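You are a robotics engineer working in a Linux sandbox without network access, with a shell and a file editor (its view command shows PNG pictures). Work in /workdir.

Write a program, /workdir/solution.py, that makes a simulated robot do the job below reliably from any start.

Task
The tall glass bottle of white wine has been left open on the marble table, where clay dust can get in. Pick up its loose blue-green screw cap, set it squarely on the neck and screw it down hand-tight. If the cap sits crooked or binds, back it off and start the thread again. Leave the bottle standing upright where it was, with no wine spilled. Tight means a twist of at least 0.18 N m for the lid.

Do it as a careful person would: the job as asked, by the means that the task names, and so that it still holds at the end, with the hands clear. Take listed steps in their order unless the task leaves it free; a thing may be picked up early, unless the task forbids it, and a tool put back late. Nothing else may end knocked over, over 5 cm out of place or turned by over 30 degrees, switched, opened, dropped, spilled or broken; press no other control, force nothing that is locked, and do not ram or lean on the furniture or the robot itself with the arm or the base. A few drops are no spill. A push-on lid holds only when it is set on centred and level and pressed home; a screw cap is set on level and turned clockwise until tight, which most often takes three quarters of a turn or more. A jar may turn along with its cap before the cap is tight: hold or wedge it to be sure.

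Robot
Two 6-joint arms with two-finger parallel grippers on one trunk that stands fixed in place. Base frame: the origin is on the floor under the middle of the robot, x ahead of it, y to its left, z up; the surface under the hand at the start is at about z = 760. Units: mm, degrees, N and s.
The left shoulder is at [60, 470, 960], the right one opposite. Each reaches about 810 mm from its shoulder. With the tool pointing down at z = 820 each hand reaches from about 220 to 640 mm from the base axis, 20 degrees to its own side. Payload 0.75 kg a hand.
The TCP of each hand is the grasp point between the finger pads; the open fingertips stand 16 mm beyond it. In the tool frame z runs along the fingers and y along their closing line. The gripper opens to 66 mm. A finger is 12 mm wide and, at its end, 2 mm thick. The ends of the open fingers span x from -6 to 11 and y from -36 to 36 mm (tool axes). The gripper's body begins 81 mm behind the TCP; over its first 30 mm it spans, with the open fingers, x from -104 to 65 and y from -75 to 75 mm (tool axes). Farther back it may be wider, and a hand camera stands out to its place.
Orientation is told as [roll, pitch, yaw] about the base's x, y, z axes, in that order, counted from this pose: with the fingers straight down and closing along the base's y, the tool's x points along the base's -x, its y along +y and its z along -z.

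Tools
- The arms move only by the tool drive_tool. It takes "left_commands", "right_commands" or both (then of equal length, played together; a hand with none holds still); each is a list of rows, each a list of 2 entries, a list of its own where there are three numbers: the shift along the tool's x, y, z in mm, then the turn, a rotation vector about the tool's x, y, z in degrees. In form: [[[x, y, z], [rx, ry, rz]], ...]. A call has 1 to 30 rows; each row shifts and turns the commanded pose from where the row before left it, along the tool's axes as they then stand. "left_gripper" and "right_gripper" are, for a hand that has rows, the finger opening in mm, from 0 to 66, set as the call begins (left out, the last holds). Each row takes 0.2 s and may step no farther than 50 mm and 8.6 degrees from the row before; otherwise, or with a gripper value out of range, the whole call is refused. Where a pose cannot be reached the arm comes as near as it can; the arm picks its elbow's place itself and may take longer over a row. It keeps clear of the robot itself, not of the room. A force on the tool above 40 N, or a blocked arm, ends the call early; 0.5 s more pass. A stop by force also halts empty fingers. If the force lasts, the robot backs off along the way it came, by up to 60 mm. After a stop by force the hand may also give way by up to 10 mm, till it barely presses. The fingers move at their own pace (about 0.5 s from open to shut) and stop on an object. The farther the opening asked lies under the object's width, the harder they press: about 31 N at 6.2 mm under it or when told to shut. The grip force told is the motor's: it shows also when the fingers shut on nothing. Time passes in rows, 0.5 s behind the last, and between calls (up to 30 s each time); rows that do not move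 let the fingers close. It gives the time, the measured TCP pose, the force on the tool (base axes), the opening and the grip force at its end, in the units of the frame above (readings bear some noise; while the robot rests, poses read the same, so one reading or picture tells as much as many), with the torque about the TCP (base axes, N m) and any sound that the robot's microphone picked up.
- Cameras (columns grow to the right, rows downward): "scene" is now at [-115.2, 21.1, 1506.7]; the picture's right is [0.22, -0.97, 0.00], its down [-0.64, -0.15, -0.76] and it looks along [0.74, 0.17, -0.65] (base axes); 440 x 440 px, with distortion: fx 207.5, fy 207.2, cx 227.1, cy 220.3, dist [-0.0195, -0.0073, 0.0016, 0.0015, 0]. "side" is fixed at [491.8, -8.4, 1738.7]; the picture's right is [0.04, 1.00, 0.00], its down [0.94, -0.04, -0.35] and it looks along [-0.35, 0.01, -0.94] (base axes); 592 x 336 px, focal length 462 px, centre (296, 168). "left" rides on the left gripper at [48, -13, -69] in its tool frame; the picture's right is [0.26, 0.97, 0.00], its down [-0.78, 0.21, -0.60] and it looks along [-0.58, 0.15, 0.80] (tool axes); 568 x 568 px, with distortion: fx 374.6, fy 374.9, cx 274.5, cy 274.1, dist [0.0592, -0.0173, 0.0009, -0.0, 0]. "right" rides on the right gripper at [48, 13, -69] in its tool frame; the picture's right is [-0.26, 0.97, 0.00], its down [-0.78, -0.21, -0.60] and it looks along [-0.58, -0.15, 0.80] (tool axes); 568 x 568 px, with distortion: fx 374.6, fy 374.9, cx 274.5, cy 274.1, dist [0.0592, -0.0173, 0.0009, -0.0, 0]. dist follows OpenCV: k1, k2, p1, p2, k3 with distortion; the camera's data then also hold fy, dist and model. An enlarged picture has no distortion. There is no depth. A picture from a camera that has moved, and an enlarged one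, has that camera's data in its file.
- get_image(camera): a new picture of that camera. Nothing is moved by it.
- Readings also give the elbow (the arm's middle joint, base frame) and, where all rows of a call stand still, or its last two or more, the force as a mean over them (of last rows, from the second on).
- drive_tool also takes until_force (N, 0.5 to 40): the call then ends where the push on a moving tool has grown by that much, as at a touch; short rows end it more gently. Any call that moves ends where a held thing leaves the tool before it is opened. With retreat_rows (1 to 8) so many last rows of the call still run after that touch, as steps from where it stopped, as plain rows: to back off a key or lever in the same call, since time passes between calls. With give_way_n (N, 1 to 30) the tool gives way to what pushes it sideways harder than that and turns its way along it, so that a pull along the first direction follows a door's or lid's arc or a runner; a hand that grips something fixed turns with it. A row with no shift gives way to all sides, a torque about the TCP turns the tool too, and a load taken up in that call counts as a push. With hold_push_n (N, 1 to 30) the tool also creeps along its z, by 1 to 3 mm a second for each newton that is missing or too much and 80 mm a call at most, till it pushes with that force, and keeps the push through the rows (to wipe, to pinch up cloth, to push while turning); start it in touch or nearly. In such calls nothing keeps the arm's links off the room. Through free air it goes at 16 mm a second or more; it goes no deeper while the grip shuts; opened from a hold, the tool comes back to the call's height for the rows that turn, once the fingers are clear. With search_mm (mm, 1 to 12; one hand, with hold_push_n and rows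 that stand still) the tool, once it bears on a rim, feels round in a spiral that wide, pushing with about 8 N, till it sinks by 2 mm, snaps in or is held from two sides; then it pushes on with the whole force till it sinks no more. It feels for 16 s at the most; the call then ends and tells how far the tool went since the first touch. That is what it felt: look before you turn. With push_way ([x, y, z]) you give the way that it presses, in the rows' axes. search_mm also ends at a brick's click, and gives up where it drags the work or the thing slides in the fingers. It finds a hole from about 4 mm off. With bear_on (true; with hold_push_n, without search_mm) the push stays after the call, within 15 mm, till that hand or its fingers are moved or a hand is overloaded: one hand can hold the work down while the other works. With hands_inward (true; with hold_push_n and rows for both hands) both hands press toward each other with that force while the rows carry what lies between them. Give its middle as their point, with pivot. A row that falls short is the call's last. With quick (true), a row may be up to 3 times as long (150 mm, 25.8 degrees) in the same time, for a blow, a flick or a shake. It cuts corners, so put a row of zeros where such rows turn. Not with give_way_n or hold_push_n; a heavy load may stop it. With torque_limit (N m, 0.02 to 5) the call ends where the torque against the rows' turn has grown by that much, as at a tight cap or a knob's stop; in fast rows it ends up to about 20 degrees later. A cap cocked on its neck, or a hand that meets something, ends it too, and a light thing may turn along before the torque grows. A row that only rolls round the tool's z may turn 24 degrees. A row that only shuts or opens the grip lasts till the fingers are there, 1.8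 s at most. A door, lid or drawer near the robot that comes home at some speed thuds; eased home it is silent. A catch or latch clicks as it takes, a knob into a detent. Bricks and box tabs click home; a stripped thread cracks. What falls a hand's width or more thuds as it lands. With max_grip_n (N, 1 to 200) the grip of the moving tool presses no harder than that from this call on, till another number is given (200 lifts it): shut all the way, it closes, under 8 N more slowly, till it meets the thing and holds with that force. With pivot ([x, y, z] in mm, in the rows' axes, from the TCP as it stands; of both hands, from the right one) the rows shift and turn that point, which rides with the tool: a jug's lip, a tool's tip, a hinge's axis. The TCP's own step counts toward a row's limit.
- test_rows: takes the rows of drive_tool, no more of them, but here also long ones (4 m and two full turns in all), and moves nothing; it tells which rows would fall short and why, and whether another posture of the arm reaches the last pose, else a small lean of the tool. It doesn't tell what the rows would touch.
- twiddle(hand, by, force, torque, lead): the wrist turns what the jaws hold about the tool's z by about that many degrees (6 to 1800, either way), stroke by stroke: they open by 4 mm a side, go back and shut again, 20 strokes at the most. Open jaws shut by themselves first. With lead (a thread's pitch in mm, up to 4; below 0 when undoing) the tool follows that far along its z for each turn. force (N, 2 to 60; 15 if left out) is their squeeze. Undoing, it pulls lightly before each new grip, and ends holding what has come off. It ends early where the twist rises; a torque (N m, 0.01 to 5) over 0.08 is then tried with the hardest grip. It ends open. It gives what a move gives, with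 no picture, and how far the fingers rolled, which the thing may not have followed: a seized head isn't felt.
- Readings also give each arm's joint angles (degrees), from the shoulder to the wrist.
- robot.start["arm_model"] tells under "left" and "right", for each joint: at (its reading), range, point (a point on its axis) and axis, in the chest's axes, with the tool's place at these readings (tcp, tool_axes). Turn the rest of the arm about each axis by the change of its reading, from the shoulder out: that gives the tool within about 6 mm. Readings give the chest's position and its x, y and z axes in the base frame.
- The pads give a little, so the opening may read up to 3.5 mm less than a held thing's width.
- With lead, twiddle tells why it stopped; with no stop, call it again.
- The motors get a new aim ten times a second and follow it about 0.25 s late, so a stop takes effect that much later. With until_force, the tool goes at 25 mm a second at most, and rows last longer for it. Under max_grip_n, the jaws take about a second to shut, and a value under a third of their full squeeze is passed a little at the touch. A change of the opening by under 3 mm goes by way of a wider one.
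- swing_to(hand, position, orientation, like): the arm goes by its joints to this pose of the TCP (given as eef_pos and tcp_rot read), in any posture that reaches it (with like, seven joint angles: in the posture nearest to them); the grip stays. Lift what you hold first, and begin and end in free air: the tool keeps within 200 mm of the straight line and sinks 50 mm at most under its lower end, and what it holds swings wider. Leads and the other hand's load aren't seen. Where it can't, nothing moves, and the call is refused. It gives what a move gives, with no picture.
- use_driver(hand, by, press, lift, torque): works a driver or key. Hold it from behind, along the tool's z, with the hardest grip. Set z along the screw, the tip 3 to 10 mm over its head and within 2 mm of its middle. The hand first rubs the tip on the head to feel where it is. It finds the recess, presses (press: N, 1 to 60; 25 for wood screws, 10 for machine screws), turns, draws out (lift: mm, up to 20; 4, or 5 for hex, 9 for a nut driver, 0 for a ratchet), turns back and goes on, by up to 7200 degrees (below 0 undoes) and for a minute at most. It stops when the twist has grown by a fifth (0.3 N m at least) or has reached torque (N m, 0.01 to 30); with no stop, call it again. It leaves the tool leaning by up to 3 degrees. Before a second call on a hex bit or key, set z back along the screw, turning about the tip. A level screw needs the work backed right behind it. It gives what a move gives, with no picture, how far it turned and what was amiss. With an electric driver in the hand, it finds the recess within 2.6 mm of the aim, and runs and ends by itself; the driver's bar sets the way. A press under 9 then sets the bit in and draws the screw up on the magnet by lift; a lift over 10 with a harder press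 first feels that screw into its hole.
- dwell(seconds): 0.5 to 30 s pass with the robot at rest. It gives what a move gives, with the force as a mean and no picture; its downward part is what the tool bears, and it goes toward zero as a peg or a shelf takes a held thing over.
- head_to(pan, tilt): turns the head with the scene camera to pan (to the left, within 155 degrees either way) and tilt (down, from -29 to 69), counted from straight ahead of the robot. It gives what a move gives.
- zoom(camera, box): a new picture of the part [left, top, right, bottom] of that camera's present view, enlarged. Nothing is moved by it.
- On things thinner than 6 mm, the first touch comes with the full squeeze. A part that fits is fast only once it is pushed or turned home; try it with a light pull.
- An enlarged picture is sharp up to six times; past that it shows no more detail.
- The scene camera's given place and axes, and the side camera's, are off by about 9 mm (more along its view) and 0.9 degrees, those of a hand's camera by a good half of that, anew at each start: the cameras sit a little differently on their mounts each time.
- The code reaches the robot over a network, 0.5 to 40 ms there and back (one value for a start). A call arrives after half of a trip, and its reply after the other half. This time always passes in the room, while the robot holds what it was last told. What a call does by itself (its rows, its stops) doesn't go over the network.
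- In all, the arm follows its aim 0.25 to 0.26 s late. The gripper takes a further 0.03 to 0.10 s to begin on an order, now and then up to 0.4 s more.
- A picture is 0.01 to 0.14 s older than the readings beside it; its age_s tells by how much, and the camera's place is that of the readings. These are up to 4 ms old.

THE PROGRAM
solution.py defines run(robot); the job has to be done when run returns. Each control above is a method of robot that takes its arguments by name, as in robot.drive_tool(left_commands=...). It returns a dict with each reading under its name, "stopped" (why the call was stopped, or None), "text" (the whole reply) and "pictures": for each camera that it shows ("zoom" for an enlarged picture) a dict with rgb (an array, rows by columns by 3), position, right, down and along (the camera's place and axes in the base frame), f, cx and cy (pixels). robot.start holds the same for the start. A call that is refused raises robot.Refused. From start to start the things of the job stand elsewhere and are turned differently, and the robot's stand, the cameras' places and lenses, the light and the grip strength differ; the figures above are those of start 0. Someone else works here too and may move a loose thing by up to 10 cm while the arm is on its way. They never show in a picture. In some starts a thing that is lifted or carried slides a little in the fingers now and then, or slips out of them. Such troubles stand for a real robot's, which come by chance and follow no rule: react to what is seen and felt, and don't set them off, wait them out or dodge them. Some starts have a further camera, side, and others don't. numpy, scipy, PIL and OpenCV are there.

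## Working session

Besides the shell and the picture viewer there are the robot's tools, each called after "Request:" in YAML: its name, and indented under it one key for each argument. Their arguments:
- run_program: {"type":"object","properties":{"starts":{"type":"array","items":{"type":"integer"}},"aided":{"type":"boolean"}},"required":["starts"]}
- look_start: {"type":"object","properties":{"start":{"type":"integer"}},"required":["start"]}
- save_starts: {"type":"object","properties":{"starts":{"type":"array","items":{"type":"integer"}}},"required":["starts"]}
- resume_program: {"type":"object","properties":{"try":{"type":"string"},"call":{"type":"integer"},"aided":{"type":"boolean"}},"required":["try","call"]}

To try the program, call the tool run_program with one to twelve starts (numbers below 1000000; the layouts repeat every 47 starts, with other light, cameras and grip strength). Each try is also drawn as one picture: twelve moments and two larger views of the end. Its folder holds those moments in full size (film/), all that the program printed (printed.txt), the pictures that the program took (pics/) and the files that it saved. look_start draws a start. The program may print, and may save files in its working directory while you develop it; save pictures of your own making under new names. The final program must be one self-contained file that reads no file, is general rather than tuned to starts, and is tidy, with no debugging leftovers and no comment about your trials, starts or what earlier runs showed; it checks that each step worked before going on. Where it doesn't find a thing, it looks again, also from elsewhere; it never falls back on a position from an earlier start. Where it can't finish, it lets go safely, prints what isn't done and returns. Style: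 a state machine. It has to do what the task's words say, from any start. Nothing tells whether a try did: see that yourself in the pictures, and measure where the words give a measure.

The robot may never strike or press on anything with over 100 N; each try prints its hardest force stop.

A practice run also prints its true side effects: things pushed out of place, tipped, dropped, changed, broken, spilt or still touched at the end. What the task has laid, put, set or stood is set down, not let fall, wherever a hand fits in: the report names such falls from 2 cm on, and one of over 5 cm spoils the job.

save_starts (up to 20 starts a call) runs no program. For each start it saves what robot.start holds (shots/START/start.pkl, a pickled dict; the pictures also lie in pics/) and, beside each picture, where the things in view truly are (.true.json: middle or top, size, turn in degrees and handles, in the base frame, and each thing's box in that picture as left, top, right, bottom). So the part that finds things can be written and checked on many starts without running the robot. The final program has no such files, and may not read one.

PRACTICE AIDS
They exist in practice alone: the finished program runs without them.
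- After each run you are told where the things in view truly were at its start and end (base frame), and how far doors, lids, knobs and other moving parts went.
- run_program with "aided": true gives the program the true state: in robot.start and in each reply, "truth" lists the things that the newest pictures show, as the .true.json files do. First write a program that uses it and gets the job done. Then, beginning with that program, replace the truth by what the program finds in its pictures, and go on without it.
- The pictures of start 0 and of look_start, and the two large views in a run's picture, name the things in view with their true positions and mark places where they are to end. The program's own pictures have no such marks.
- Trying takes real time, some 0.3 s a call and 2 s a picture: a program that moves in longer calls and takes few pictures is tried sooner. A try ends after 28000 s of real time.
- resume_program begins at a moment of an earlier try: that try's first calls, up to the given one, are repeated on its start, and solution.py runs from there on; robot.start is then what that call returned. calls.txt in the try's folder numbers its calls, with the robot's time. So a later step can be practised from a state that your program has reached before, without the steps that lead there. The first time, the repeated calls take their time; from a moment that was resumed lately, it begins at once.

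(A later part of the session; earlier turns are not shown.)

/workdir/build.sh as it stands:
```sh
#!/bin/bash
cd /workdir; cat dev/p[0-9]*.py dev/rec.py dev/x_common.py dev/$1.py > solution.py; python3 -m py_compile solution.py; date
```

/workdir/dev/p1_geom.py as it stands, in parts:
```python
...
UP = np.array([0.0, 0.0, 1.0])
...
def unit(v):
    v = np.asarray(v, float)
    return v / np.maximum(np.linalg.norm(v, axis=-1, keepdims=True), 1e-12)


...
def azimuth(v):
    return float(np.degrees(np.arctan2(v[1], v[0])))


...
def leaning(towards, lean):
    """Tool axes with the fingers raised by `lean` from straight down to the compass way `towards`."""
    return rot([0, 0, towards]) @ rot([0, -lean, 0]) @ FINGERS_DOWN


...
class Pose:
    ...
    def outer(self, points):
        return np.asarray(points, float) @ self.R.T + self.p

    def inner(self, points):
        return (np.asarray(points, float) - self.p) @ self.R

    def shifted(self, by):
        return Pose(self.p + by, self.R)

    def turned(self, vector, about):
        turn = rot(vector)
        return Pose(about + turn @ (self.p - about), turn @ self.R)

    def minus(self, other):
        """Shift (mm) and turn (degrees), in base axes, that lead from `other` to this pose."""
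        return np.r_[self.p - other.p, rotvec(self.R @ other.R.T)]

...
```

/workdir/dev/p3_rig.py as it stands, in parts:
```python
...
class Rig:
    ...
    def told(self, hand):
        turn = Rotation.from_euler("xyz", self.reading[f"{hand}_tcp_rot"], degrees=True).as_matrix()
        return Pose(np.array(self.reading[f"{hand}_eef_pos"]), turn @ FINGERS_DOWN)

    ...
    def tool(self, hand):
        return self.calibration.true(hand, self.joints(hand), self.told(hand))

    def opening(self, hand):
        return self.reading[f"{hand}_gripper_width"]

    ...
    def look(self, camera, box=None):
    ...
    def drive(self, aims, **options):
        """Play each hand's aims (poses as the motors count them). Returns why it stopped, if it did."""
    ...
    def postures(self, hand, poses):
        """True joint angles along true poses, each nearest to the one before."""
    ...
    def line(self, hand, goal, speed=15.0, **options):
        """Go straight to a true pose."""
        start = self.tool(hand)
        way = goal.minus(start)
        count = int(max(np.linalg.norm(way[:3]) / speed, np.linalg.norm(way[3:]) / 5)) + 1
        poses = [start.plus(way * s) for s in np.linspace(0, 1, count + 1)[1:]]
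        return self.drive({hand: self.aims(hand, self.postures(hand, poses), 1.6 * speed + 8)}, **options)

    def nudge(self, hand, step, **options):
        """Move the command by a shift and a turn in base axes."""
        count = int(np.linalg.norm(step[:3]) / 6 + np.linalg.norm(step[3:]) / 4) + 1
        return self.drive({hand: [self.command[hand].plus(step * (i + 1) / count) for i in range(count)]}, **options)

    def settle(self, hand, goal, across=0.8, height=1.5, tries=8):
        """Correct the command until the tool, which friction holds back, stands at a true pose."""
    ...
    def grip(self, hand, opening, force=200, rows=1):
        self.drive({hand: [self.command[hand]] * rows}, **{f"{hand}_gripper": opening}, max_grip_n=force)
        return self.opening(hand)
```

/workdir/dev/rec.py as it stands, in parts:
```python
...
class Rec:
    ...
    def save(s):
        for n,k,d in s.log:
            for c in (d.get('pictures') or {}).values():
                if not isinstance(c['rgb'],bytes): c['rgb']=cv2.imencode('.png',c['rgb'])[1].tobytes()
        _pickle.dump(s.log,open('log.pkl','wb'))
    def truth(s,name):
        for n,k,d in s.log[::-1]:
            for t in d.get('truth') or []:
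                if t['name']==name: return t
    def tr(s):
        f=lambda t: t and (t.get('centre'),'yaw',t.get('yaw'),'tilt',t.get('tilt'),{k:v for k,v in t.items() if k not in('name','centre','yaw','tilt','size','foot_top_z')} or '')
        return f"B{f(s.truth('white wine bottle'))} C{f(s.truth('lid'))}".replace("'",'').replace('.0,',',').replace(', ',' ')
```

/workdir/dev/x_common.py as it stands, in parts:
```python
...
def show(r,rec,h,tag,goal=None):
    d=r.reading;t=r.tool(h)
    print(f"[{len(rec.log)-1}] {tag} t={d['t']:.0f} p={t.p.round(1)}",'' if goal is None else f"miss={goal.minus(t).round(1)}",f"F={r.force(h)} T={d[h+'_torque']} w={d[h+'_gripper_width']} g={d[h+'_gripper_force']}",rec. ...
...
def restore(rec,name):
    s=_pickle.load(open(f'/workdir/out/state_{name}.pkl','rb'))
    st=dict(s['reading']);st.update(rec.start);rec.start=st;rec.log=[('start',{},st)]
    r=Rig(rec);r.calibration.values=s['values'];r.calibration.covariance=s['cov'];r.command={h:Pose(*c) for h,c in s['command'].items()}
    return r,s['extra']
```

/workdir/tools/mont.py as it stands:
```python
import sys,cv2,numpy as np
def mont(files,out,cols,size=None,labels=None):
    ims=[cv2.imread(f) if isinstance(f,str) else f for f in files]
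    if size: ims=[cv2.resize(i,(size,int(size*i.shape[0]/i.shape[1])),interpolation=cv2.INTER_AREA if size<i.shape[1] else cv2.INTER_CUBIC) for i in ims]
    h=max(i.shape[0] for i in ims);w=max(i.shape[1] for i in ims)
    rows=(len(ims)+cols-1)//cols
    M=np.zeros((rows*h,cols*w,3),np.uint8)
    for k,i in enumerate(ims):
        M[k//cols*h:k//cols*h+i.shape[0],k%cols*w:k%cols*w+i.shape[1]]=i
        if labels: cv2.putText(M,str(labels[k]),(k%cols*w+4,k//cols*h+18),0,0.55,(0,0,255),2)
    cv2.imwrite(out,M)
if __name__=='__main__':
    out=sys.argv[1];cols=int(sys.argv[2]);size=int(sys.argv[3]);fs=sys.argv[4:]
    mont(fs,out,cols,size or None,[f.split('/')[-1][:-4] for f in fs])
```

```bash
cd /workdir && cat runs/016_start0/printed.txt; python3 tools/mont.py out/m.png 2 700 runs/016_start0/pics/*zoom.png
```

```text
[4] turn t=74 az=33.3 w=31.4 Tz=0.29 L=-0.01 [ 387.3   36.  1006.2] B([390 40 908.0] yaw 17 tilt 1 ) C([389 38 1050.0] yaw 161 tilt 1 ) 
[10]    shut t=82 az=81.7 w=31.2 Tz=-0.01 L=-0.07 [ 389.3   37.3 1006.2] B([391 40 908.0] yaw 18 tilt 0 ) C([391 40 1050.0] yaw 161 tilt 0 ) 
[12] turn t=88 az=32.6 w=31.5 Tz=0.28 L=0.1 [ 387.7   36.  1006.5] B([390 40 908.0] yaw 18 tilt 1 ) C([389 38 1050.0] yaw 111 tilt 1 ) 
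[18]    shut t=96 az=82.0 w=31.7 Tz=-0.07 L=-0.07 [ 388.7   36.9 1006.3] B([390 40 908.0] yaw 18 tilt 0 ) C([391 40 1050.0] yaw 110 tilt 0 ) 
[20] turn t=101 az=32.9 w=31.7 Tz=0.27 L=-0.17 [ 388.2   36.5 1006.6] B([390 40 908.0] yaw 18 tilt 0 ) C([390 39 1049.0] yaw 60 tilt 0 ) 
[25]    shut t=108 az=82.2 w=31.8 Tz=-0.16 L=-0.09 [ 389.    37.1 1006.3] B([390 40 908.0] yaw 18 tilt 0 ) C([391 40 1049.0] yaw 59 tilt 0 ) 
[27] turn t=114 az=32.6 w=31.7 Tz=0.26 L=0.01 [ 387.5   36.  1006.4] B([390 39 908.0] yaw 18 tilt 0 ) C([389 38 1048.0] yaw 9 tilt 0 ) 
[32]    shut t=122 az=81.7 w=31.9 Tz=-0.19 L=-0.09 [ 388.7   36.9 1006.5] B([390 40 908.0] yaw 18 tilt 0 ) C([391 39 1048.0] yaw 8 tilt 0 ) 
[34] turn t=128 az=32.4 w=31.9 Tz=0.41 L=-0.22 [ 387.8   36.1 1006.5] B([390 40 908.0] yaw 18 tilt 0 ) C([390 39 1048.0] yaw -42 tilt 0 ) 
[39]    shut t=135 az=81.8 w=31.8 Tz=-0.15 L=-0.08 [ 388.9   37.2 1006.3] B([391 40 908.0] yaw 18 tilt 0 ) C([391 40 1048.0] yaw -42 tilt 0 ) 
[41] turn t=137 az=72.4 w=31.8 Tz=-0.37 L=0.3 [ 389.1   37.3 1006.4] B([391 40 908.0] yaw 18 tilt 0 ) C([391 40 1048.0] yaw -51 tilt 0 ) stopped in row 4 (right hand): the torque grew by the amount asked; the commanded pose is now the measured one
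[46]    shut t=142 az=82.2 w=31.6 Tz=-0.1 L=-0.03 [ 388.4   36.6 1006.5] B([390 40 908.0] yaw 18 tilt 0 ) C([390 39 1048.0] yaw -51 tilt 0 ) 
[48] turn t=143 az=79.3 w=31.6 Tz=-0.5 L=0.25 [ 388.3   36.6 1006.5] B([390 40 908.0] yaw 19 tilt 0 ) C([390 39 1048.0] yaw -51 tilt 0 ) stopped in row 3 (right hand): the torque grew by the amount asked; the commanded pose is now the measured one
[53]    shut t=148 az=82.4 w=31.8 Tz=-0.2 L=-0.06 [ 388.4   36.7 1006.5] B([390 40 908.0] yaw 19 tilt 0 ) C([390 40 1048.0] yaw -51 tilt 0 ) 
[55] turn t=150 az=75.2 w=31.3 Tz=-0.4 L=0.22 [ 389.4   37.4 1006.3] B([391 40 908.0] yaw 19 tilt 0 ) C([391 41 1048.0] yaw -53 tilt 0 ) stopped in row 4 (right hand): the torque grew by the amount asked; the commanded pose is now the measured one
[60]    shut t=154 az=82.2 w=32.0 Tz=-0.29 L=0.03 [ 388.8   37.  1006.3] B([390 40 908.0] yaw 19 tilt 0 ) C([391 40 1048.0] yaw -53 tilt 0 ) 
[62] turn t=156 az=73.3 w=31.6 Tz=-0.5 L=0.24 [ 388.9   37.1 1006.3] B([390 40 908.0] yaw 19 tilt 0 ) C([391 40 1048.0] yaw -55 tilt 0 ) stopped in row 4 (right hand): the torque grew by the amount asked; the commanded pose is now the measured one
```

View /workdir/out/m.png

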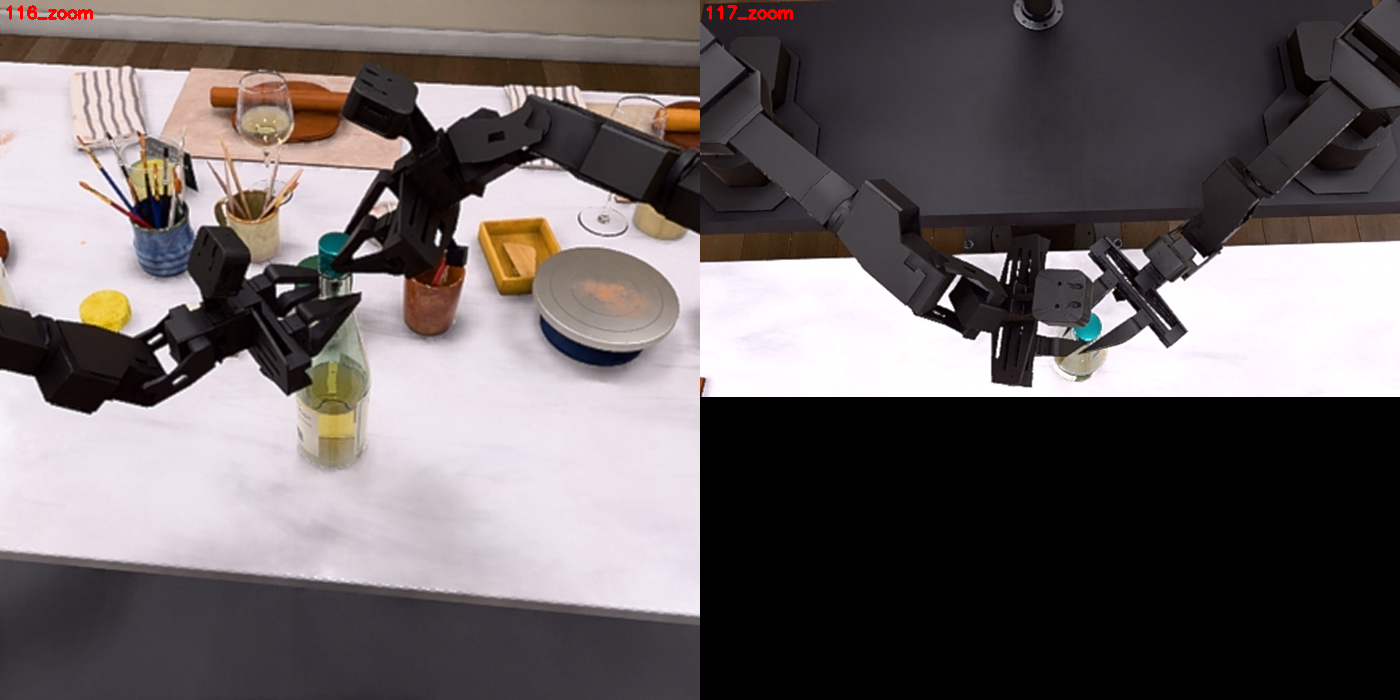

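```bash
cd /workdir && cat > dev/e12.py <<'EOF'
def run(robot):
    rec=Rec(robot);r,x=restore(rec,'b');h='right'
    try:
        r.look(h)
        axis=np.array([390.5,41,1049.]);start=r.tool(h)
        local=start.inner(axis)
        def arc(by,press,step=5,single=False,**o):
            t=r.tool(h);a=t.outer(local);a[:2]=axis[:2];n=int(abs(by)/step)+1
            az=azimuth(t.R[:,2])
            poses=[]
            for i in range(n):
                R=leaning(az+by*(i+1)/n,45);poses.append(Pose(a-R@local-press*UP,R))
            aims=r.aims(h,r.postures(h,poses),30)
            if not single: return r.drive({h:aims},**o)
            out=[];y0=None
            for a in aims:
                st=r.drive({h:[a]});d=r.reading
                out.append((round(azimuth(r.tool(h).R[:,2])),int(rec.truth('lid')['yaw']-rec.truth('white wine bottle')['yaw']),d['right_torque'][2],d['left_torque'][2],d['right_gripper_width']))
                if st or (len(out)>5 and abs(out[-1][1]-out[-5][1])<2): break
            print(' '.join(f"{a}/{b}:{c:.2f},{e:.2f}" for a,b,c,e,w in out),out[-1][-1],st,rec.tr(),[k for k in d if 'sound' in k])
        for k in range(8):
            arc(-50,8,3.2,single=k>=2)
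            r.grip(h,46,rows=2);az=azimuth(start.R[:,2]);arc(az-azimuth(r.tool(h).R[:,2]),0)
            R=leaning(az,45);g=Pose(axis+[0,0,3],R);r.settle(h,g,1.5,2);local=g.inner(axis)
            r.grip(h,0,rows=4)
    finally: rec.save()
EOF
./build.sh e12
```

```text
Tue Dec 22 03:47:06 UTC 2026
```

Request:
resume_program:
  try: "runs/012_start0"
  call: 100
  aided: true

```text
start 0: the program ran to its end; ended at 181 s after 107 calls; force stops 0; side effects: wine bottle is still touched; wine bottle/cap is still touched; picture: runs/017_start0/film.png
truly, at the start (base frame, mm): white wine bottle middle [389.0, 41.0, 908.0], turned 18.0 degrees; lid middle [370.0, -70.0, 772.0], turned -180.0 degrees; glaze jar lid middle [580.0, 70.0, 844.0], turned -90.0 degrees; stirring stick middle [579.0, -80.0, 853.0], turned -177.0 degrees; glaze brush middle [571.0, -70.0, 854.0], turned -174.0 degrees
truly, at the end (base frame, mm): white wine bottle middle [391.0, 40.0, 908.0], turned 18.0 degrees; lid middle [391.0, 40.0, 1048.0], turned -59.0 degrees; glaze jar lid middle [580.0, 70.0, 844.0], turned -90.0 degrees; brush beaker middle [600.0, -70.0, 808.0], turned -180.0 degrees; bisque tile middle [550.0, 220.0, 764.0], turned -176.0 degrees; pointed wooden modelling tool middle [721.0, 214.0, 842.0], turned -153.0 degrees; pointed wooden modelling tool middle [731.0, 209.0, 833.0], turned -173.0 degrees; tool mug middle [730.0, 197.0, 800.0], turned 64.0 degrees; slant-end wooden modelling tool middle [747.0, 205.0, 847.0], turned -150.0 degrees; mop paintbrush middle [700.0, 279.0, 829.0], turned -162.0 degrees; round paintbrush middle [666.0, 332.0, 847.0], turned -148.0 degrees; small round sponge middle [560.0, 360.0, 774.0];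 banding wheel top middle [610.0, -290.0, 817.0], turned to 0.0 degrees (shut 0.0, open 360.0); flat paintbrush middle [709.0, 284.0, 834.0], turned -163.0 degrees; detail paintbrush middle [714.0, 291.0, 849.0], turned -125.0 degrees; round paintbrush middle [711.0, 306.0, 836.0], turned 170.0 degrees
truly, parts that move: banding wheel top turns from 0 (shut) to 360 (open) degrees: 0 at the start, 0 to 0 on the way, 0 at the end
79/90:0.23,-0.03 75/86:0.20,-0.11 73/84:0.19,-0.03 69/80:0.14,-0.01 66/77:0.13,-0.07 63/74:0.11,0.02 60/71:0.07,-0.08 57/68:0.04,-0.07 54/65:0.12,0.09 51/62:0.10,0.04 48/58:0.11,0.09 45/55:0.20,0.06 42/52:0.22,-0.03 39/49:0.22,0.07 36/46:0.22,-0.08 33/43:0.27,0.09 31.5 None B([390 40 908.0] yaw 18 tilt 0 ) C([390 38 1049.0] yaw 61 tilt 1 ) []
79/40:0.20,-0.10 75/36:0.23,-0.05 72/33:0.18,0.05 69/30:0.20,-0.12 66/27:0.09,0.07 63/23:0.12,-0.20 60/20:0.12,-0.10 57/17:0.03,0.04 54/14:0.06,0.01 51/11:0.12,0.08 48/8:0.14,0.11 45/4:0.19,-0.03 42/1:0.23,-0.03 38/-2:0.22,0.06 35/-6:0.22,0.04 32/-9:0.26,-0.01 32.3 None B([390 39 908.0] yaw 18 tilt 0 ) C([390 38 1048.0] yaw 9 tilt 1 ) []
79/-12:0.20,0.02 75/-15:0.23,0.06 72/-18:0.20,-0.02 70/-21:0.17,-0.09 66/-24:0.12,0.04 63/-27:0.12,-0.11 60/-30:0.10,-0.02 57/-34:0.07,0.05 54/-37:0.04,0.03 51/-40:0.11,0.12 48/-43:0.16,0.10 45/-46:0.16,0.03 42/-50:0.19,0.12 39/-53:0.28,-0.03 35/-56:0.35,-0.18 32/-59:0.39,-0.25 31.5 None B([390 39 908.0] yaw 18 tilt 0 ) C([390 38 1048.0] yaw -41 tilt 0 ) []
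79/-62:0.42,-0.10 76/-65:0.42,-0.24 73/-67:0.44,-0.24 70/-70:0.49,-0.36 67/-73:0.48,-0.26 64/-76:0.41,-0.39 61/-78:0.47,-0.33 57/-78:0.40,-0.34 54/-78:0.37,-0.19 51/-78:0.29,-0.11 48/-78:0.23,-0.05 31.8 None B([390 40 908.0] yaw 18 tilt 0 ) C([390 39 1048.0] yaw -60 tilt 0 ) []
79/-78:0.46,-0.15 76/-77:0.31,-0.20 73/-77:0.31,-0.08 69/-78:0.49,-0.26 66/-78:0.51,-0.26 63/-78:0.56,-0.36 31.9 None B([391 40 908.0] yaw 18 tilt 0 ) C([391 40 1048.0] yaw -60 tilt 0 ) []
79/-77:0.48,-0.18 76/-77:0.35,-0.08 72/-77:0.40,-0.17 69/-78:0.50,-0.21 67/-78:0.58,-0.21 64/-78:0.53,-0.47 31.5 None B([391 40 908.0] yaw 18 tilt 0 ) C([391 40 1048.0] yaw -60 tilt 0 ) []
```

```bash
cd /workdir && cat runs/017_start0/printed.txt
```

```text
79/90:0.23,-0.03 75/86:0.20,-0.11 73/84:0.19,-0.03 69/80:0.14,-0.01 66/77:0.13,-0.07 63/74:0.11,0.02 60/71:0.07,-0.08 57/68:0.04,-0.07 54/65:0.12,0.09 51/62:0.10,0.04 48/58:0.11,0.09 45/55:0.20,0.06 42/52:0.22,-0.03 39/49:0.22,0.07 36/46:0.22,-0.08 33/43:0.27,0.09 31.5 None B([390 40 908.0] yaw 18 tilt 0 ) C([390 38 1049.0] yaw 61 tilt 1 ) []
79/40:0.20,-0.10 75/36:0.23,-0.05 72/33:0.18,0.05 69/30:0.20,-0.12 66/27:0.09,0.07 63/23:0.12,-0.20 60/20:0.12,-0.10 57/17:0.03,0.04 54/14:0.06,0.01 51/11:0.12,0.08 48/8:0.14,0.11 45/4:0.19,-0.03 42/1:0.23,-0.03 38/-2:0.22,0.06 35/-6:0.22,0.04 32/-9:0.26,-0.01 32.3 None B([390 39 908.0] yaw 18 tilt 0 ) C([390 38 1048.0] yaw 9 tilt 1 ) []
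79/-12:0.20,0.02 75/-15:0.23,0.06 72/-18:0.20,-0.02 70/-21:0.17,-0.09 66/-24:0.12,0.04 63/-27:0.12,-0.11 60/-30:0.10,-0.02 57/-34:0.07,0.05 54/-37:0.04,0.03 51/-40:0.11,0.12 48/-43:0.16,0.10 45/-46:0.16,0.03 42/-50:0.19,0.12 39/-53:0.28,-0.03 35/-56:0.35,-0.18 32/-59:0.39,-0.25 31.5 None B([390 39 908.0] yaw 18 tilt 0 ) C([390 38 1048.0] yaw -41 tilt 0 ) []
79/-62:0.42,-0.10 76/-65:0.42,-0.24 73/-67:0.44,-0.24 70/-70:0.49,-0.36 67/-73:0.48,-0.26 64/-76:0.41,-0.39 61/-78:0.47,-0.33 57/-78:0.40,-0.34 54/-78:0.37,-0.19 51/-78:0.29,-0.11 48/-78:0.23,-0.05 31.8 None B([390 40 908.0] yaw 18 tilt 0 ) C([390 39 1048.0] yaw -60 tilt 0 ) []
79/-78:0.46,-0.15 76/-77:0.31,-0.20 73/-77:0.31,-0.08 69/-78:0.49,-0.26 66/-78:0.51,-0.26 63/-78:0.56,-0.36 31.9 None B([391 40 908.0] yaw 18 tilt 0 ) C([391 40 1048.0] yaw -60 tilt 0 ) []
79/-77:0.48,-0.18 76/-77:0.35,-0.08 72/-77:0.40,-0.17 69/-78:0.50,-0.21 67/-78:0.58,-0.21 64/-78:0.53,-0.47 31.5 None B([391 40 908.0] yaw 18 tilt 0 ) C([391 40 1048.0] yaw -60 tilt 0 ) []
```

```bash
cd /workdir && cat > dev/e13.py <<'EOF'
def run(robot):
    rec=Rec(robot);r,x=restore(rec,'a');h='right';g0=Pose(*x['g']).shifted([3,-3,-6])
    f=unit(g0.R[:,2]*[1,1,0]);s=np.cross(UP,f)
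    try:
        r.look(h);r.settle(h,g0,.7,2.5)
        C=np.array(rec.truth('lid')['centre']);local=r.tool(h).inner(C)
        g=g0.turned(f*9,C-[0,0,18]);r.settle(h,g,.5,2.5);show(r,rec,h,'tilted',g)
        for k in range(18):
            m=g.minus(r.tool(h));m[:2]*=.7*(k<6);m[2]=-2.5;m[3:]*=.5
            r.nudge(h,m);show(r,rec,h,'down',g)
        r.look(h)
        axis=r.tool(h).outer(local)
        for k in range(4):
            c0=r.command[h]
            for i in range(16):
                st=r.drive({h:[c0.turned(-3.1*(i+1)*UP,axis)]})
                if i%3==0 or st: show(r,rec,h,'turn')
            r.look(h);r.grip(h,46,rows=2);show(r,rec,h,'open');r.look(h)
            R=leaning(82,45);g=Pose(np.array([390.5,41,rec.truth('lid')['centre'][2]+3]),R);r.line(h,g);r.settle(h,g,1.5,2);r.grip(h,0,rows=4);r.nudge(h,np.r_[0,0,-8,0,0,0.]);axis=r.tool(h).p;show(r,rec,h,'shut')
    finally: rec.save()
EOF
./build.sh e13
```

```text
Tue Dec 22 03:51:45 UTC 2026
```

Request:
resume_program:
  try: "runs/011_start0"
  call: 58
  aided: true

```text
start 0: the program ran to its end; ended at 156 s after 128 calls; force stops 0; side effects: wine bottle is still touched; wine bottle/cap is still touched; picture: runs/018_start0/film.png
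truly, at the start (base frame, mm): white wine bottle middle [389.0, 41.0, 908.0], turned 18.0 degrees; lid middle [370.0, -70.0, 772.0], turned -180.0 degrees; glaze jar lid middle [580.0, 70.0, 844.0], turned -90.0 degrees; stirring stick middle [579.0, -80.0, 853.0], turned -177.0 degrees; glaze brush middle [571.0, -70.0, 854.0], turned -174.0 degrees
truly, at the end (base frame, mm): white wine bottle middle [392.0, 41.0, 908.0], turned 18.0 degrees; lid middle [393.0, 41.0, 1049.0], turned 34.0 degrees; glaze jar lid middle [580.0, 70.0, 844.0], turned -90.0 degrees; brush beaker middle [600.0, -70.0, 808.0], turned -180.0 degrees; bisque tile middle [550.0, 220.0, 764.0], turned -176.0 degrees; pointed wooden modelling tool middle [721.0, 214.0, 842.0], turned -153.0 degrees; pointed wooden modelling tool middle [731.0, 209.0, 833.0], turned -173.0 degrees; slant-end wooden modelling tool middle [747.0, 205.0, 847.0], turned -150.0 degrees; tool mug middle [730.0, 197.0, 800.0], turned 64.0 degrees; mop paintbrush middle [700.0, 279.0, 829.0], turned -162.0 degrees; round paintbrush middle [666.0, 332.0, 847.0], turned -148.0 degrees; small round sponge middle [560.0, 360.0, 774.0]; flat paintbrush middle [709.0, 284.0, 834.0], turned -163.0 degrees; banding wheel top middle [610.0, -290.0, 817.0], turned to 0.0 degrees (shut 0.0, open 360.0); detail paintbrush middle [714.0, 291.0, 849.0], turned -125.0 degrees; round paintbrush middle [711.0, 306.0, 836.0], turned 170.0 degrees
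truly, parts that move: banding wheel top turns from 0 (shut) to 360 (open) degrees: 0 at the start, 0 to 0 on the way, 0 at the end
 124 tilt 1 ) 
[86] turn t=119 p=[ 395.2   42.  1053.5]  F=[12.3 11.4 11.9] T=[-0.17, 0.17, 0.18] w=31.7 g=30.9 B([392 41 908.0] yaw 18 tilt 1 ) C([394 42 1050.0] yaw 115 tilt 1 ) 
[89] turn t=122 p=[ 395.    41.8 1053.5]  F=[13.  12.2 11.8] T=[-0.32, 0.2, 0.1] w=31.8 g=30.9 B([392 41 908.0] yaw 18 tilt 1 ) C([394 42 1050.0] yaw 107 tilt 1 ) 
[92] turn t=124 p=[ 394.1   41.4 1053.2]  F=[5.  2.1 5.5] T=[0.19, -0.34, 0.12] w=31.7 g=30.7 B([392 41 908.0] yaw 18 tilt 1 ) C([393 41 1050.0] yaw 99 tilt 1 ) 
[95] turn t=126 p=[ 391.2   39.6 1053.1]  F=[ -4.6 -17.3  -0.7] T=[0.22, -0.22, 0.15] w=31.7 g=31.2 B([390 40 908.0] yaw 18 tilt 0 ) C([391 39 1050.0] yaw 90 tilt 0 ) 
[98] turn t=128 p=[ 391.9   40.6 1052.9]  F=[ -6.3 -19.1   0.1] T=[0.09, -0.34, 0.23] w=31.7 g=30.9 B([391 40 908.0] yaw 18 tilt 0 ) C([392 40 1050.0] yaw 82 tilt 1 ) 
[100] open t=130 p=[ 391.9   40.8 1052.9]  F=[2.1 5.3 2.9] T=[-0.33, 0.25, -0.21] w=45.4 g=0.1 B([391 40 908.0] yaw 18 tilt 0 ) C([392 40 1050.0] yaw 82 tilt 0 ) 
[105] shut t=137 p=[ 394.1   40.2 1054. ]  F=[ 6.4  4.4 11.5] T=[-0.49, 0.34, 0.23] w=31.3 g=31.0 B([391 41 908.0] yaw 18 tilt 0 ) C([392 40 1050.0] yaw 82 tilt 0 ) 
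[106] turn t=137 p=[ 395.    41.3 1054.1]  F=[12.6 11.2 13.9] T=[-0.27, 0.32, 0.25] w=31.3 g=30.9 B([392 41 908.0] yaw 18 tilt 1 ) C([393 41 1050.0] yaw 79 tilt 1 ) 
[109] turn t=139 p=[ 395.5   41.7 1054. ]  F=[11.8 11.4 13.5] T=[-0.47, 0.2, 0.19] w=31.3 g=30.6 B([392 41 908.0] yaw 19 tilt 1 ) C([394 42 1050.0] yaw 70 tilt 1 ) 
[112] turn t=142 p=[ 395.4   41.8 1053.8]  F=[12.2 12.2 12.6] T=[-0.38, 0.05, 0.15] w=31.3 g=30.3 B([392 41 908.0] yaw 19 tilt 1 ) C([394 42 1050.0] yaw 61 tilt 1 ) 
[115] turn t=144 p=[ 393.8   41.2 1053.6]  F=[6.5 4.8 5.4] T=[0.28, -0.38, 0.11] w=31.3 g=31.1 B([392 41 908.0] yaw 18 tilt 1 ) C([393 41 1049.0] yaw 52 tilt 1 ) 
[118] turn t=146 p=[ 391.6   39.8 1053.2]  F=[ -6.1 -18.    0.7] T=[0.21, -0.37, 0.18] w=31.3 g=30.6 B([391 40 908.0] yaw 18 tilt 0 ) C([391 40 1049.0] yaw 43 tilt 0 ) 
[121] turn t=148 p=[ 391.1   40.2 1053.4]  F=[ -4.3 -18.4  -0.5] T=[0.0, -0.33, 0.25] w=31.3 g=31.0 B([391 40 908.0] yaw 18 tilt 0 ) C([391 39 1049.0] yaw 34 tilt 1 ) 
[123] open t=149 p=[ 385.1   44.1 1047.4]  F=[-3.  -6.4 -0.2] T=[-0.18, 0.14, -0.11] w=45.7 g=0.2 B([391 40 908.0] yaw 18 tilt 0 ) C([392 40 1049.0] yaw 34 tilt 0 ) 
[128] shut t=156 p=[ 394.5   40.7 1052. ]  F=[10.3  9.5 12.4] T=[-0.4, 0.26, 0.19] w=31.6 g=31.0 B([392 41 908.0] yaw 18 tilt 0 ) C([393 41 1049.0] yaw 34 tilt 0 )
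```

```bash
cd /workdir && sed -e 's/F=\[[^]]*\]//' -e 's/g=[0-9.]* //' runs/018_start0/printed.txt | cut -c1-220
```

```text
[17] tilted t=64 p=[ 396.6   32.2 1085.9] miss=[-0.3  0.2  1.6  0.2 -0.3  0.1]  T=[0.3, -0.27, -0.19] w=31.4 B([391 41 908.0] yaw 18 tilt 1 ) C([394 40 1073.0] yaw -149 tilt 9 ) 
[18] down t=65 p=[ 396.7   32.9 1083.6] miss=[-0.4 -0.5  3.9  0.1 -0.4  0.3]  T=[-0.4, 0.2, 0.2] w=31.4 B([391 41 908.0] yaw 18 tilt 1 ) C([395 40 1071.0] yaw -149 tilt 9 ) 
[19] down t=66 p=[ 396.2   33.1 1076.2] miss=[ 0.1 -0.7 11.2  0.3 -0.3 -0.1]  T=[-0.34, 0.18, 0.23] w=31.4 B([391 41 908.0] yaw 18 tilt 1 ) C([394 40 1063.0] yaw -149 tilt 9 ) 
[20] down t=67 p=[ 395.9   32.8 1073. ] miss=[ 0.3 -0.4 14.5  0.3 -0.3 -0.2]  T=[-0.4, 0.17, 0.21] w=31.4 B([391 41 908.0] yaw 18 tilt 1 ) C([394 40 1060.0] yaw -149 tilt 9 ) 
[21] down t=67 p=[ 396.1   33.  1071.6] miss=[ 0.1 -0.6 15.9  0.2 -0.3 -0.2]  T=[-0.39, 0.2, 0.21] w=31.4 B([391 41 908.0] yaw 18 tilt 1 ) C([394 41 1059.0] yaw -149 tilt 9 ) 
[22] down t=68 p=[ 395.9   34.  1067. ] miss=[ 0.4 -1.6 20.5  0.1 -0.2  0.2]  T=[-0.16, 0.31, 0.27] w=31.4 B([391 41 908.0] yaw 18 tilt 1 ) C([394 42 1054.0] yaw -149 tilt 9 ) 
[23] down t=69 p=[ 395.8   33.8 1065.7] miss=[ 0.5 -1.4 21.8 -0.   0.3 -0. ]  T=[-0.31, 0.05, 0.18] w=31.4 B([391 41 908.0] yaw 18 tilt 1 ) C([394 41 1053.0] yaw -149 tilt 8 ) 
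[24] down t=70 p=[ 395.6   33.5 1065.6] miss=[ 0.7 -1.1 21.9 -0.2  0.3 -0.2]  T=[-0.33, 0.07, 0.2] w=31.4 B([391 41 908.0] yaw 18 tilt 1 ) C([394 41 1053.0] yaw -149 tilt 8 ) 
[25] down t=70 p=[ 395.7   33.5 1064.9] miss=[ 0.6 -1.1 22.6 -0.4  0.4 -0.2]  T=[-0.31, 0.04, 0.22] w=31.4 B([391 41 908.0] yaw 18 tilt 1 ) C([394 41 1052.0] yaw -149 tilt 8 ) 
[26] down t=71 p=[ 395.7   33.5 1065. ] miss=[ 0.6 -1.1 22.5 -0.4  0.3 -0.2]  T=[-0.16, -0.12, 0.11] w=31.4 B([391 41 908.0] yaw 18 tilt 1 ) C([394 41 1052.0] yaw -149 tilt 8 ) 
[27] down t=72 p=[ 395.7   33.4 1064.9] miss=[ 0.6 -1.  22.6 -0.7  0.3 -0.1]  T=[0.2, -0.21, -0.03] w=31.4 B([391 41 908.0] yaw 18 tilt 1 ) C([394 41 1052.0] yaw -149 tilt 9 ) 
[28] down t=72 p=[ 395.7   33.3 1064.9] miss=[ 0.6 -0.9 22.6 -0.7  0.3  0. ]  T=[-0.19, 0.01, 0.25] w=31.4 B([391 41 908.0] yaw 18 tilt 1 ) C([394 41 1052.0] yaw -149 tilt 9 ) 
[29] down t=73 p=[ 395.6   33.2 1064.9] miss=[ 0.7 -0.8 22.6 -0.7  0.3  0. ]  T=[0.04, -0.26, 0.06] w=31.4 B([391 41 908.0] yaw 18 tilt 1 ) C([394 41 1052.0] yaw -149 tilt 9 ) 
[30] down t=74 p=[ 395.3   32.6 1065. ] miss=[ 1.  -0.2 22.5 -0.6  0.3  0.1]  T=[0.17, -0.11, 0.1] w=31.4 B([391 41 908.0] yaw 18 tilt 1 ) C([393 40 1052.0] yaw -149 tilt 9 ) 
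[31] down t=74 p=[ 395.3   32.6 1064.9] miss=[ 1.  -0.1 22.6 -0.6  0.4  0.2]  T=[-0.15, -0.04, 0.23] w=31.4 B([391 41 908.0] yaw 18 tilt 1 ) C([393 40 1052.0] yaw -149 tilt 9 ) 
[32] down t=75 p=[ 394.6   32.3 1064.9] miss=[ 1.7  0.1 22.6 -0.4  0.3  0. ]  T=[0.52, -0.45, -0.24] w=31.4 B([390 41 908.0] yaw 18 tilt 0 ) C([392 40 1052.0] yaw -149 tilt 8 ) 
[33] down t=76 p=[ 394.5   32.2 1064.9] miss=[ 1.8  0.2 22.6 -0.4  0.3 -0.1]  T=[0.57, -0.46, -0.35] w=31.4 B([390 40 908.0] yaw 18 tilt 0 ) C([392 40 1052.0] yaw -149 tilt 8 ) 
[34] down t=77 p=[ 394.5   32.1 1064.9] miss=[ 1.8  0.3 22.6 -0.4  0.4  0. ]  T=[0.03, -0.09, 0.08] w=31.4 B([390 40 908.0] yaw 18 tilt 0 ) C([392 40 1052.0] yaw -149 tilt 8 ) 
[35] down t=77 p=[ 394.3   31.9 1065. ] miss=[ 2.   0.5 22.5 -0.3  0.5 -0.1]  T=[0.47, -0.39, -0.19] w=31.4 B([390 40 908.0] yaw 18 tilt 0 ) C([392 39 1052.0] yaw -149 tilt 8 ) 
[37] turn t=78 p=[ 394.6   32.3 1064.7]   T=[0.09, -0.02, 0.28] w=31.4 B([390 41 908.0] yaw 18 tilt 0 ) C([393 40 1052.0] yaw -152 tilt 9 ) 
[40] turn t=80 p=[ 393.2   32.1 1064.9]   T=[-0.11, -0.04, 0.24] w=31.4 B([391 41 908.0] yaw 18 tilt 1 ) C([393 40 1052.0] yaw -161 tilt 9 ) 
[43] turn t=83 p=[ 391.2   31.7 1064.7]   T=[-0.16, -0.09, 0.19] w=31.5 B([390 40 908.0] yaw 18 tilt 0 ) C([393 39 1052.0] yaw -170 tilt 10 ) 
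[46] turn t=85 p=[ 389.5   31.9 1064.7]   T=[-0.4, -0.07, 0.14] w=31.5 B([390 40 908.0] yaw 18 tilt 0 ) C([392 39 1052.0] yaw -179 tilt 10 ) 
[49] turn t=87 p=[ 387.7   32.  1064.8]   T=[-0.23, -0.22, 0.04] w=31.5 B([390 40 908.0] yaw 18 tilt 0 ) C([392 38 1052.0] yaw 173 tilt 11 ) 
[52] turn t=89 p=[ 384.5   31.3 1064.9]   T=[0.26, -0.57, 0.15] w=31.5 B([389 39 908.0] yaw 18 tilt 1 ) C([389 36 1052.0] yaw 164 tilt 11 ) 
[54] open t=90 p=[ 379.5   34.2 1054.2]   T=[0.28, -0.27, 0.14] w=46.7 B([390 40 908.0] yaw 18 tilt 0 ) C([392 40 1051.0] yaw 171 tilt 0 ) 
[59] shut t=97 p=[ 394.1   41.2 1054.9]   T=[-0.47, 0.28, 0.18] w=32.1 B([391 41 908.0] yaw 18 tilt 1 ) C([392 41 1051.0] yaw 171 tilt 0 ) 
[60] turn t=98 p=[ 394.5   41.6 1054.9]   T=[-0.28, 0.31, 0.19] w=32.1 B([391 41 908.0] yaw 18 tilt 1 ) C([393 41 1051.0] yaw 168 tilt 1 ) 
[63] turn t=100 p=[ 394.8   42.  1054.6]   T=[-0.42, 0.22, 0.2] w=32.1 B([391 41 908.0] yaw 18 tilt 1 ) C([393 41 1051.0] yaw 160 tilt 1 ) 
[66] turn t=102 p=[ 395.3   42.5 1054.6]   T=[-0.36, 0.25, 0.12] w=32.1 B([392 41 908.0] yaw 18 tilt 1 ) C([394 42 1051.0] yaw 151 tilt 1 ) 
[69] turn t=104 p=[ 394.5   41.7 1054.4]   T=[0.23, -0.4, 0.13] w=32.1 B([391 41 908.0] yaw 18 tilt 1 ) C([393 41 1051.0] yaw 142 tilt 1 ) 
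[72] turn t=106 p=[ 392.1   40.3 1054.1]   T=[0.16, -0.41, 0.18] w=32.1 B([390 40 908.0] yaw 18 tilt 0 ) C([391 39 1050.0] yaw 134 tilt 1 ) 
[75] turn t=108 p=[ 391.7   40.7 1053.9]   T=[0.06, -0.33, 0.25] w=32.1 B([390 40 908.0] yaw 18 tilt 0 ) C([391 39 1050.0] yaw 124 tilt 1 ) 
[77] open t=110 p=[ 385.4   44.4 1050.1]   T=[0.29, -0.22, 0.22] w=46.1 B([391 40 908.0] yaw 18 tilt 0 ) C([392 40 1050.0] yaw 124 tilt 0 ) 
[82] shut t=116 p=[ 394.4   40.9 1054. ]   T=[-0.42, 0.39, 0.22] w=31.8 B([391 41 908.0] yaw 18 tilt 1 ) C([393 41 1050.0] yaw 126 tilt 0 ) 
[83] turn t=117 p=[ 395.5   41.8 1054. ]   T=[-0.2, 0.34, 0.24] w=31.8 B([392 41 908.0] yaw 18 tilt 1 ) C([394 42 1050.0] yaw 124 tilt 1 ) 
[86] turn t=119 p=[ 395.2   42.  1053.5]   T=[-0.17, 0.17, 0.18] w=31.7 B([392 41 908.0] yaw 18 tilt 1 ) C([394 42 1050.0] yaw 115 tilt 1 ) 
[89] turn t=122 p=[ 395.    41.8 1053.5]   T=[-0.32, 0.2, 0.1] w=31.8 B([392 41 908.0] yaw 18 tilt 1 ) C([394 42 1050.0] yaw 107 tilt 1 ) 
[92] turn t=124 p=[ 394.1   41.4 1053.2]   T=[0.19, -0.34, 0.12] w=31.7 B([392 41 908.0] yaw 18 tilt 1 ) C([393 41 1050.0] yaw 99 tilt 1 ) 
[95] turn t=126 p=[ 391.2   39.6 1053.1]   T=[0.22, -0.22, 0.15] w=31.7 B([390 40 908.0] yaw 18 tilt 0 ) C([391 39 1050.0] yaw 90 tilt 0 ) 
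[98] turn t=128 p=[ 391.9   40.6 1052.9]   T=[0.09, -0.34, 0.23] w=31.7 B([391 40 908.0] yaw 18 tilt 0 ) C([392 40 1050.0] yaw 82 tilt 1 ) 
[100] open t=130 p=[ 391.9   40.8 1052.9]   T=[-0.33, 0.25, -0.21] w=45.4 B([391 40 908.0] yaw 18 tilt 0 ) C([392 40 1050.0] yaw 82 tilt 0 ) 
[105] shut t=137 p=[ 394.1   40.2 1054. ]   T=[-0.49, 0.34, 0.23] w=31.3 B([391 41 908.0] yaw 18 tilt 0 ) C([392 40 1050.0] yaw 82 tilt 0 ) 
[106] turn t=137 p=[ 395.    41.3 1054.1]   T=[-0.27, 0.32, 0.25] w=31.3 B([392 41 908.0] yaw 18 tilt 1 ) C([393 41 1050.0] yaw 79 tilt 1 ) 
[109] turn t=139 p=[ 395.5   41.7 1054. ]   T=[-0.47, 0.2, 0.19] w=31.3 B([392 41 908.0] yaw 19 tilt 1 ) C([394 42 1050.0] yaw 70 tilt 1 ) 
[112] turn t=142 p=[ 395.4   41.8 1053.8]   T=[-0.38, 0.05, 0.15] w=31.3 B([392 41 908.0] yaw 19 tilt 1 ) C([394 42 1050.0] yaw 61 tilt 1 ) 
[115] turn t=144 p=[ 393.8   41.2 1053.6]   T=[0.28, -0.38, 0.11] w=31.3 B([392 41 908.0] yaw 18 tilt 1 ) C([393 41 1049.0] yaw 52 tilt 1 ) 
[118] turn t=146 p=[ 391.6   39.8 1053.2]   T=[0.21, -0.37, 0.18] w=31.3 B([391 40 908.0] yaw 18 tilt 0 ) C([391 40 1049.0] yaw 43 tilt 0 ) 
[121] turn t=148 p=[ 391.1   40.2 1053.4]   T=[0.0, -0.33, 0.25] w=31.3 B([391 40 908.0] yaw 18 tilt 0 ) C([391 39 1049.0] yaw 34 tilt 1 ) 
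[123] open t=149 p=[ 385.1   44.1 1047.4]   T=[-0.18, 0.14, -0.11] w=45.7 B([391 40 908.0] yaw 18 tilt 0 ) C([392 40 1049.0] yaw 34 tilt 0 ) 
[128] shut t=156 p=[ 394.5   40.7 1052. ]   T=[-0.4, 0.26, 0.19] w=31.6 B([392 41 908.0] yaw 18 tilt 0 ) C([393 41 1049.0] yaw 34 tilt 0 ) 
```

```bash
cd /workdir && cat > dev/e13.py <<'EOF'
def run(robot):
    rec=Rec(robot);r,x=restore(rec,'a');h='right';g0=Pose(*x['g']).shifted([3,-3,-6])
    f=unit(g0.R[:,2]*[1,1,0]);s=np.cross(UP,f)
    def ln(tag):
        d=r.reading;print(tag,f"[{len(rec.log)-1}] az={azimuth(r.tool(h).R[:,2]):.0f} z={r.tool(h).p[2]:.1f} Tz={d['right_torque'][2]} L={d['left_torque'][2]} w={r.opening(h)}",rec.tr(),d['stopped'] or '',[l for l in d['text'].split('\n') if not l.startswith(('right_','left_','t:','chest','head','right joints','stopped'))])
    try:
        r.look(h);r.settle(h,g0,.7,2.5)
        C=np.array(rec.truth('lid')['centre']);local=r.tool(h).inner(C)
        g=g0.turned(f*5.5,C-[0,0,18]);r.settle(h,g,.5,2.5);show(r,rec,h,'tilted',g)
        for k in range(13):
            m=g.minus(r.tool(h));m[:2]*=.7*(k<6);m[2]=-2.5;m[3:]*=.5
            r.nudge(h,m)
        ln('down')
        axis=r.tool(h).outer(local)
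        for k in range(5):
            c0=r.command[h]
            for i in range(4):
                st=r.drive({h:[c0.turned(-3.1*(4*i+j+1)*UP,axis) for j in range(4)]},torque_limit=0.2);ln('turn')
                if st: break
            r.look(h);r.command[h]=r.command[h];r.nudge(h,np.r_[r.told(h).minus(r.command[h])[:3]*.8,0,0,0]);r.grip(h,46,rows=2);ln('open');r.look(h)
            R=leaning(82,45);g=Pose(np.array([390.5,41,rec.truth('lid')['centre'][2]+3]),R);r.line(h,g);r.settle(h,g,1.5,2);r.grip(h,0,rows=4);r.nudge(h,np.r_[0,0,-8,0,0,0.]);axis=r.tool(h).p;ln('shut')
    finally: rec.save()
EOF
./build.sh e13
```

```text
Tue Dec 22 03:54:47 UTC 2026
```

Request:
resume_program:
  try: "runs/011_start0"
  call: 58
  aided: true

```text
start 0: the program ran to its end; ended at 148 s after 93 calls; force stops 0; side effects: wine bottle is still touched; wine bottle/cap is still touched; picture: runs/019_start0/film.png
truly, at the start (base frame, mm): white wine bottle middle [389.0, 41.0, 908.0], turned 18.0 degrees; lid middle [370.0, -70.0, 772.0], turned -180.0 degrees; glaze jar lid middle [580.0, 70.0, 844.0], turned -90.0 degrees; stirring stick middle [579.0, -80.0, 853.0], turned -177.0 degrees; glaze brush middle [571.0, -70.0, 854.0], turned -174.0 degrees
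truly, at the end (base frame, mm): white wine bottle middle [392.0, 41.0, 908.0], turned 19.0 degrees; lid middle [393.0, 42.0, 1048.0], turned -24.0 degrees; glaze jar lid middle [580.0, 70.0, 844.0], turned -90.0 degrees; brush beaker middle [600.0, -70.0, 808.0], turned -180.0 degrees; bisque tile middle [550.0, 220.0, 764.0], turned -176.0 degrees; pointed wooden modelling tool middle [721.0, 214.0, 842.0], turned -153.0 degrees; pointed wooden modelling tool middle [731.0, 209.0, 833.0], turned -173.0 degrees; slant-end wooden modelling tool middle [747.0, 205.0, 847.0], turned -150.0 degrees; tool mug middle [730.0, 197.0, 800.0], turned 64.0 degrees; mop paintbrush middle [700.0, 279.0, 829.0], turned -162.0 degrees; round paintbrush middle [666.0, 332.0, 847.0], turned -148.0 degrees; small round sponge middle [560.0, 360.0, 774.0]; flat paintbrush middle [709.0, 284.0, 834.0], turned -163.0 degrees; banding wheel top middle [610.0, -290.0, 817.0], turned to 0.0 degrees (shut 0.0, open 360.0); detail paintbrush middle [714.0, 291.0, 849.0], turned -125.0 degrees; round paintbrush middle [711.0, 306.0, 836.0], turned 170.0 degrees
truly, parts that move: banding wheel top turns from 0 (shut) to 360 (open) degrees: 0 at the start, 0 to 0 on the way, 0 at the end

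turn [45] az=36 z=1051.8 Tz=0.23 L=-0.14 w=31.7 B([391 41 908.0] yaw 18 tilt 1 ) C([393 41 1050.0] yaw 116 tilt 1 )  []
open [48] az=36 z=1051.6 Tz=-0.17 L=0.04 w=45.6 B([391 41 908.0] yaw 18 tilt 1 ) C([393 41 1050.0] yaw 115 tilt 1 )  []
shut [55] az=81 z=1053.5 Tz=0.21 L=-0.12 w=32.0 B([391 41 908.0] yaw 18 tilt 1 ) C([393 41 1050.0] yaw 115 tilt 1 )  []
turn [56] az=70 z=1053.3 Tz=0.16 L=0.0 w=32.0 B([392 42 909.0] yaw 19 tilt 1 ) C([395 42 1050.0] yaw 103 tilt 1 )  []
turn [57] az=58 z=1053.1 Tz=0.08 L=-0.1 w=32.0 B([393 42 909.0] yaw 19 tilt 1 ) C([396 43 1050.0] yaw 91 tilt 1 )  []
turn [58] az=47 z=1052.7 Tz=0.19 L=-0.07 w=32.0 B([392 41 908.0] yaw 18 tilt 1 ) C([394 42 1049.0] yaw 80 tilt 1 )  []
turn [59] az=35 z=1052.8 Tz=0.22 L=-0.15 w=32.0 B([392 42 908.0] yaw 19 tilt 1 ) C([395 42 1049.0] yaw 67 tilt 1 )  []
open [62] az=36 z=1052.6 Tz=-0.16 L=0.08 w=46.2 B([391 41 908.0] yaw 18 tilt 1 ) C([393 41 1049.0] yaw 67 tilt 1 )  []
shut [67] az=82 z=1051.8 Tz=0.22 L=-0.09 w=31.7 B([391 41 908.0] yaw 18 tilt 1 ) C([393 41 1049.0] yaw 67 tilt 1 )  []
turn [68] az=70 z=1051.5 Tz=0.18 L=-0.11 w=31.7 B([393 42 909.0] yaw 19 tilt 1 ) C([396 43 1049.0] yaw 56 tilt 1 )  []
turn [69] az=59 z=1051.5 Tz=0.08 L=-0.09 w=31.7 B([393 42 909.0] yaw 19 tilt 1 ) C([396 43 1049.0] yaw 44 tilt 1 )  []
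turn [70] az=48 z=1051.3 Tz=0.14 L=0.05 w=31.7 B([392 41 908.0] yaw 19 tilt 1 ) C([394 41 1049.0] yaw 32 tilt 1 )  []
turn [71] az=36 z=1051.3 Tz=0.26 L=-0.13 w=32.2 B([392 41 908.0] yaw 19 tilt 1 ) C([393 41 1049.0] yaw 20 tilt 1 )  []
open [74] az=37 z=1051.3 Tz=-0.12 L=0.09 w=46.3 B([392 41 908.0] yaw 19 tilt 1 ) C([394 41 1049.0] yaw 20 tilt 1 )  []
shut [80] az=82 z=1050.1 Tz=0.23 L=-0.07 w=31.8 B([391 41 908.0] yaw 19 tilt 1 ) C([393 41 1049.0] yaw 21 tilt 1 )  []
turn [81] az=70 z=1050.0 Tz=0.14 L=0.03 w=31.8 B([393 42 909.0] yaw 19 tilt 1 ) C([396 43 1049.0] yaw 9 tilt 1 )  []
turn [82] az=59 z=1049.8 Tz=0.09 L=-0.03 w=31.8 B([393 42 909.0] yaw 19 tilt 1 ) C([396 44 1049.0] yaw -3 tilt 1 )  []
turn [83] az=47 z=1049.5 Tz=0.18 L=0.06 w=31.8 B([392 42 908.0] yaw 19 tilt 1 ) C([394 42 1048.0] yaw -14 tilt 1 )  []
turn [84] az=36 z=1049.6 Tz=0.25 L=-0.12 w=31.8 B([392 42 908.0] yaw 19 tilt 1 ) C([395 43 1048.0] yaw -25 tilt 1 )  []
open [87] az=36 z=1049.5 Tz=-0.12 L=0.09 w=45.9 B([392 41 908.0] yaw 19 tilt 1 ) C([394 42 1048.0] yaw -25 tilt 1 )  []
shut [93] az=81 z=1051.2 Tz=0.23 L=-0.1 w=31.7 B([392 41 908.0] yaw 19 tilt 1 ) C([393 42 1048.0] yaw -24 tilt 1 )  []
```

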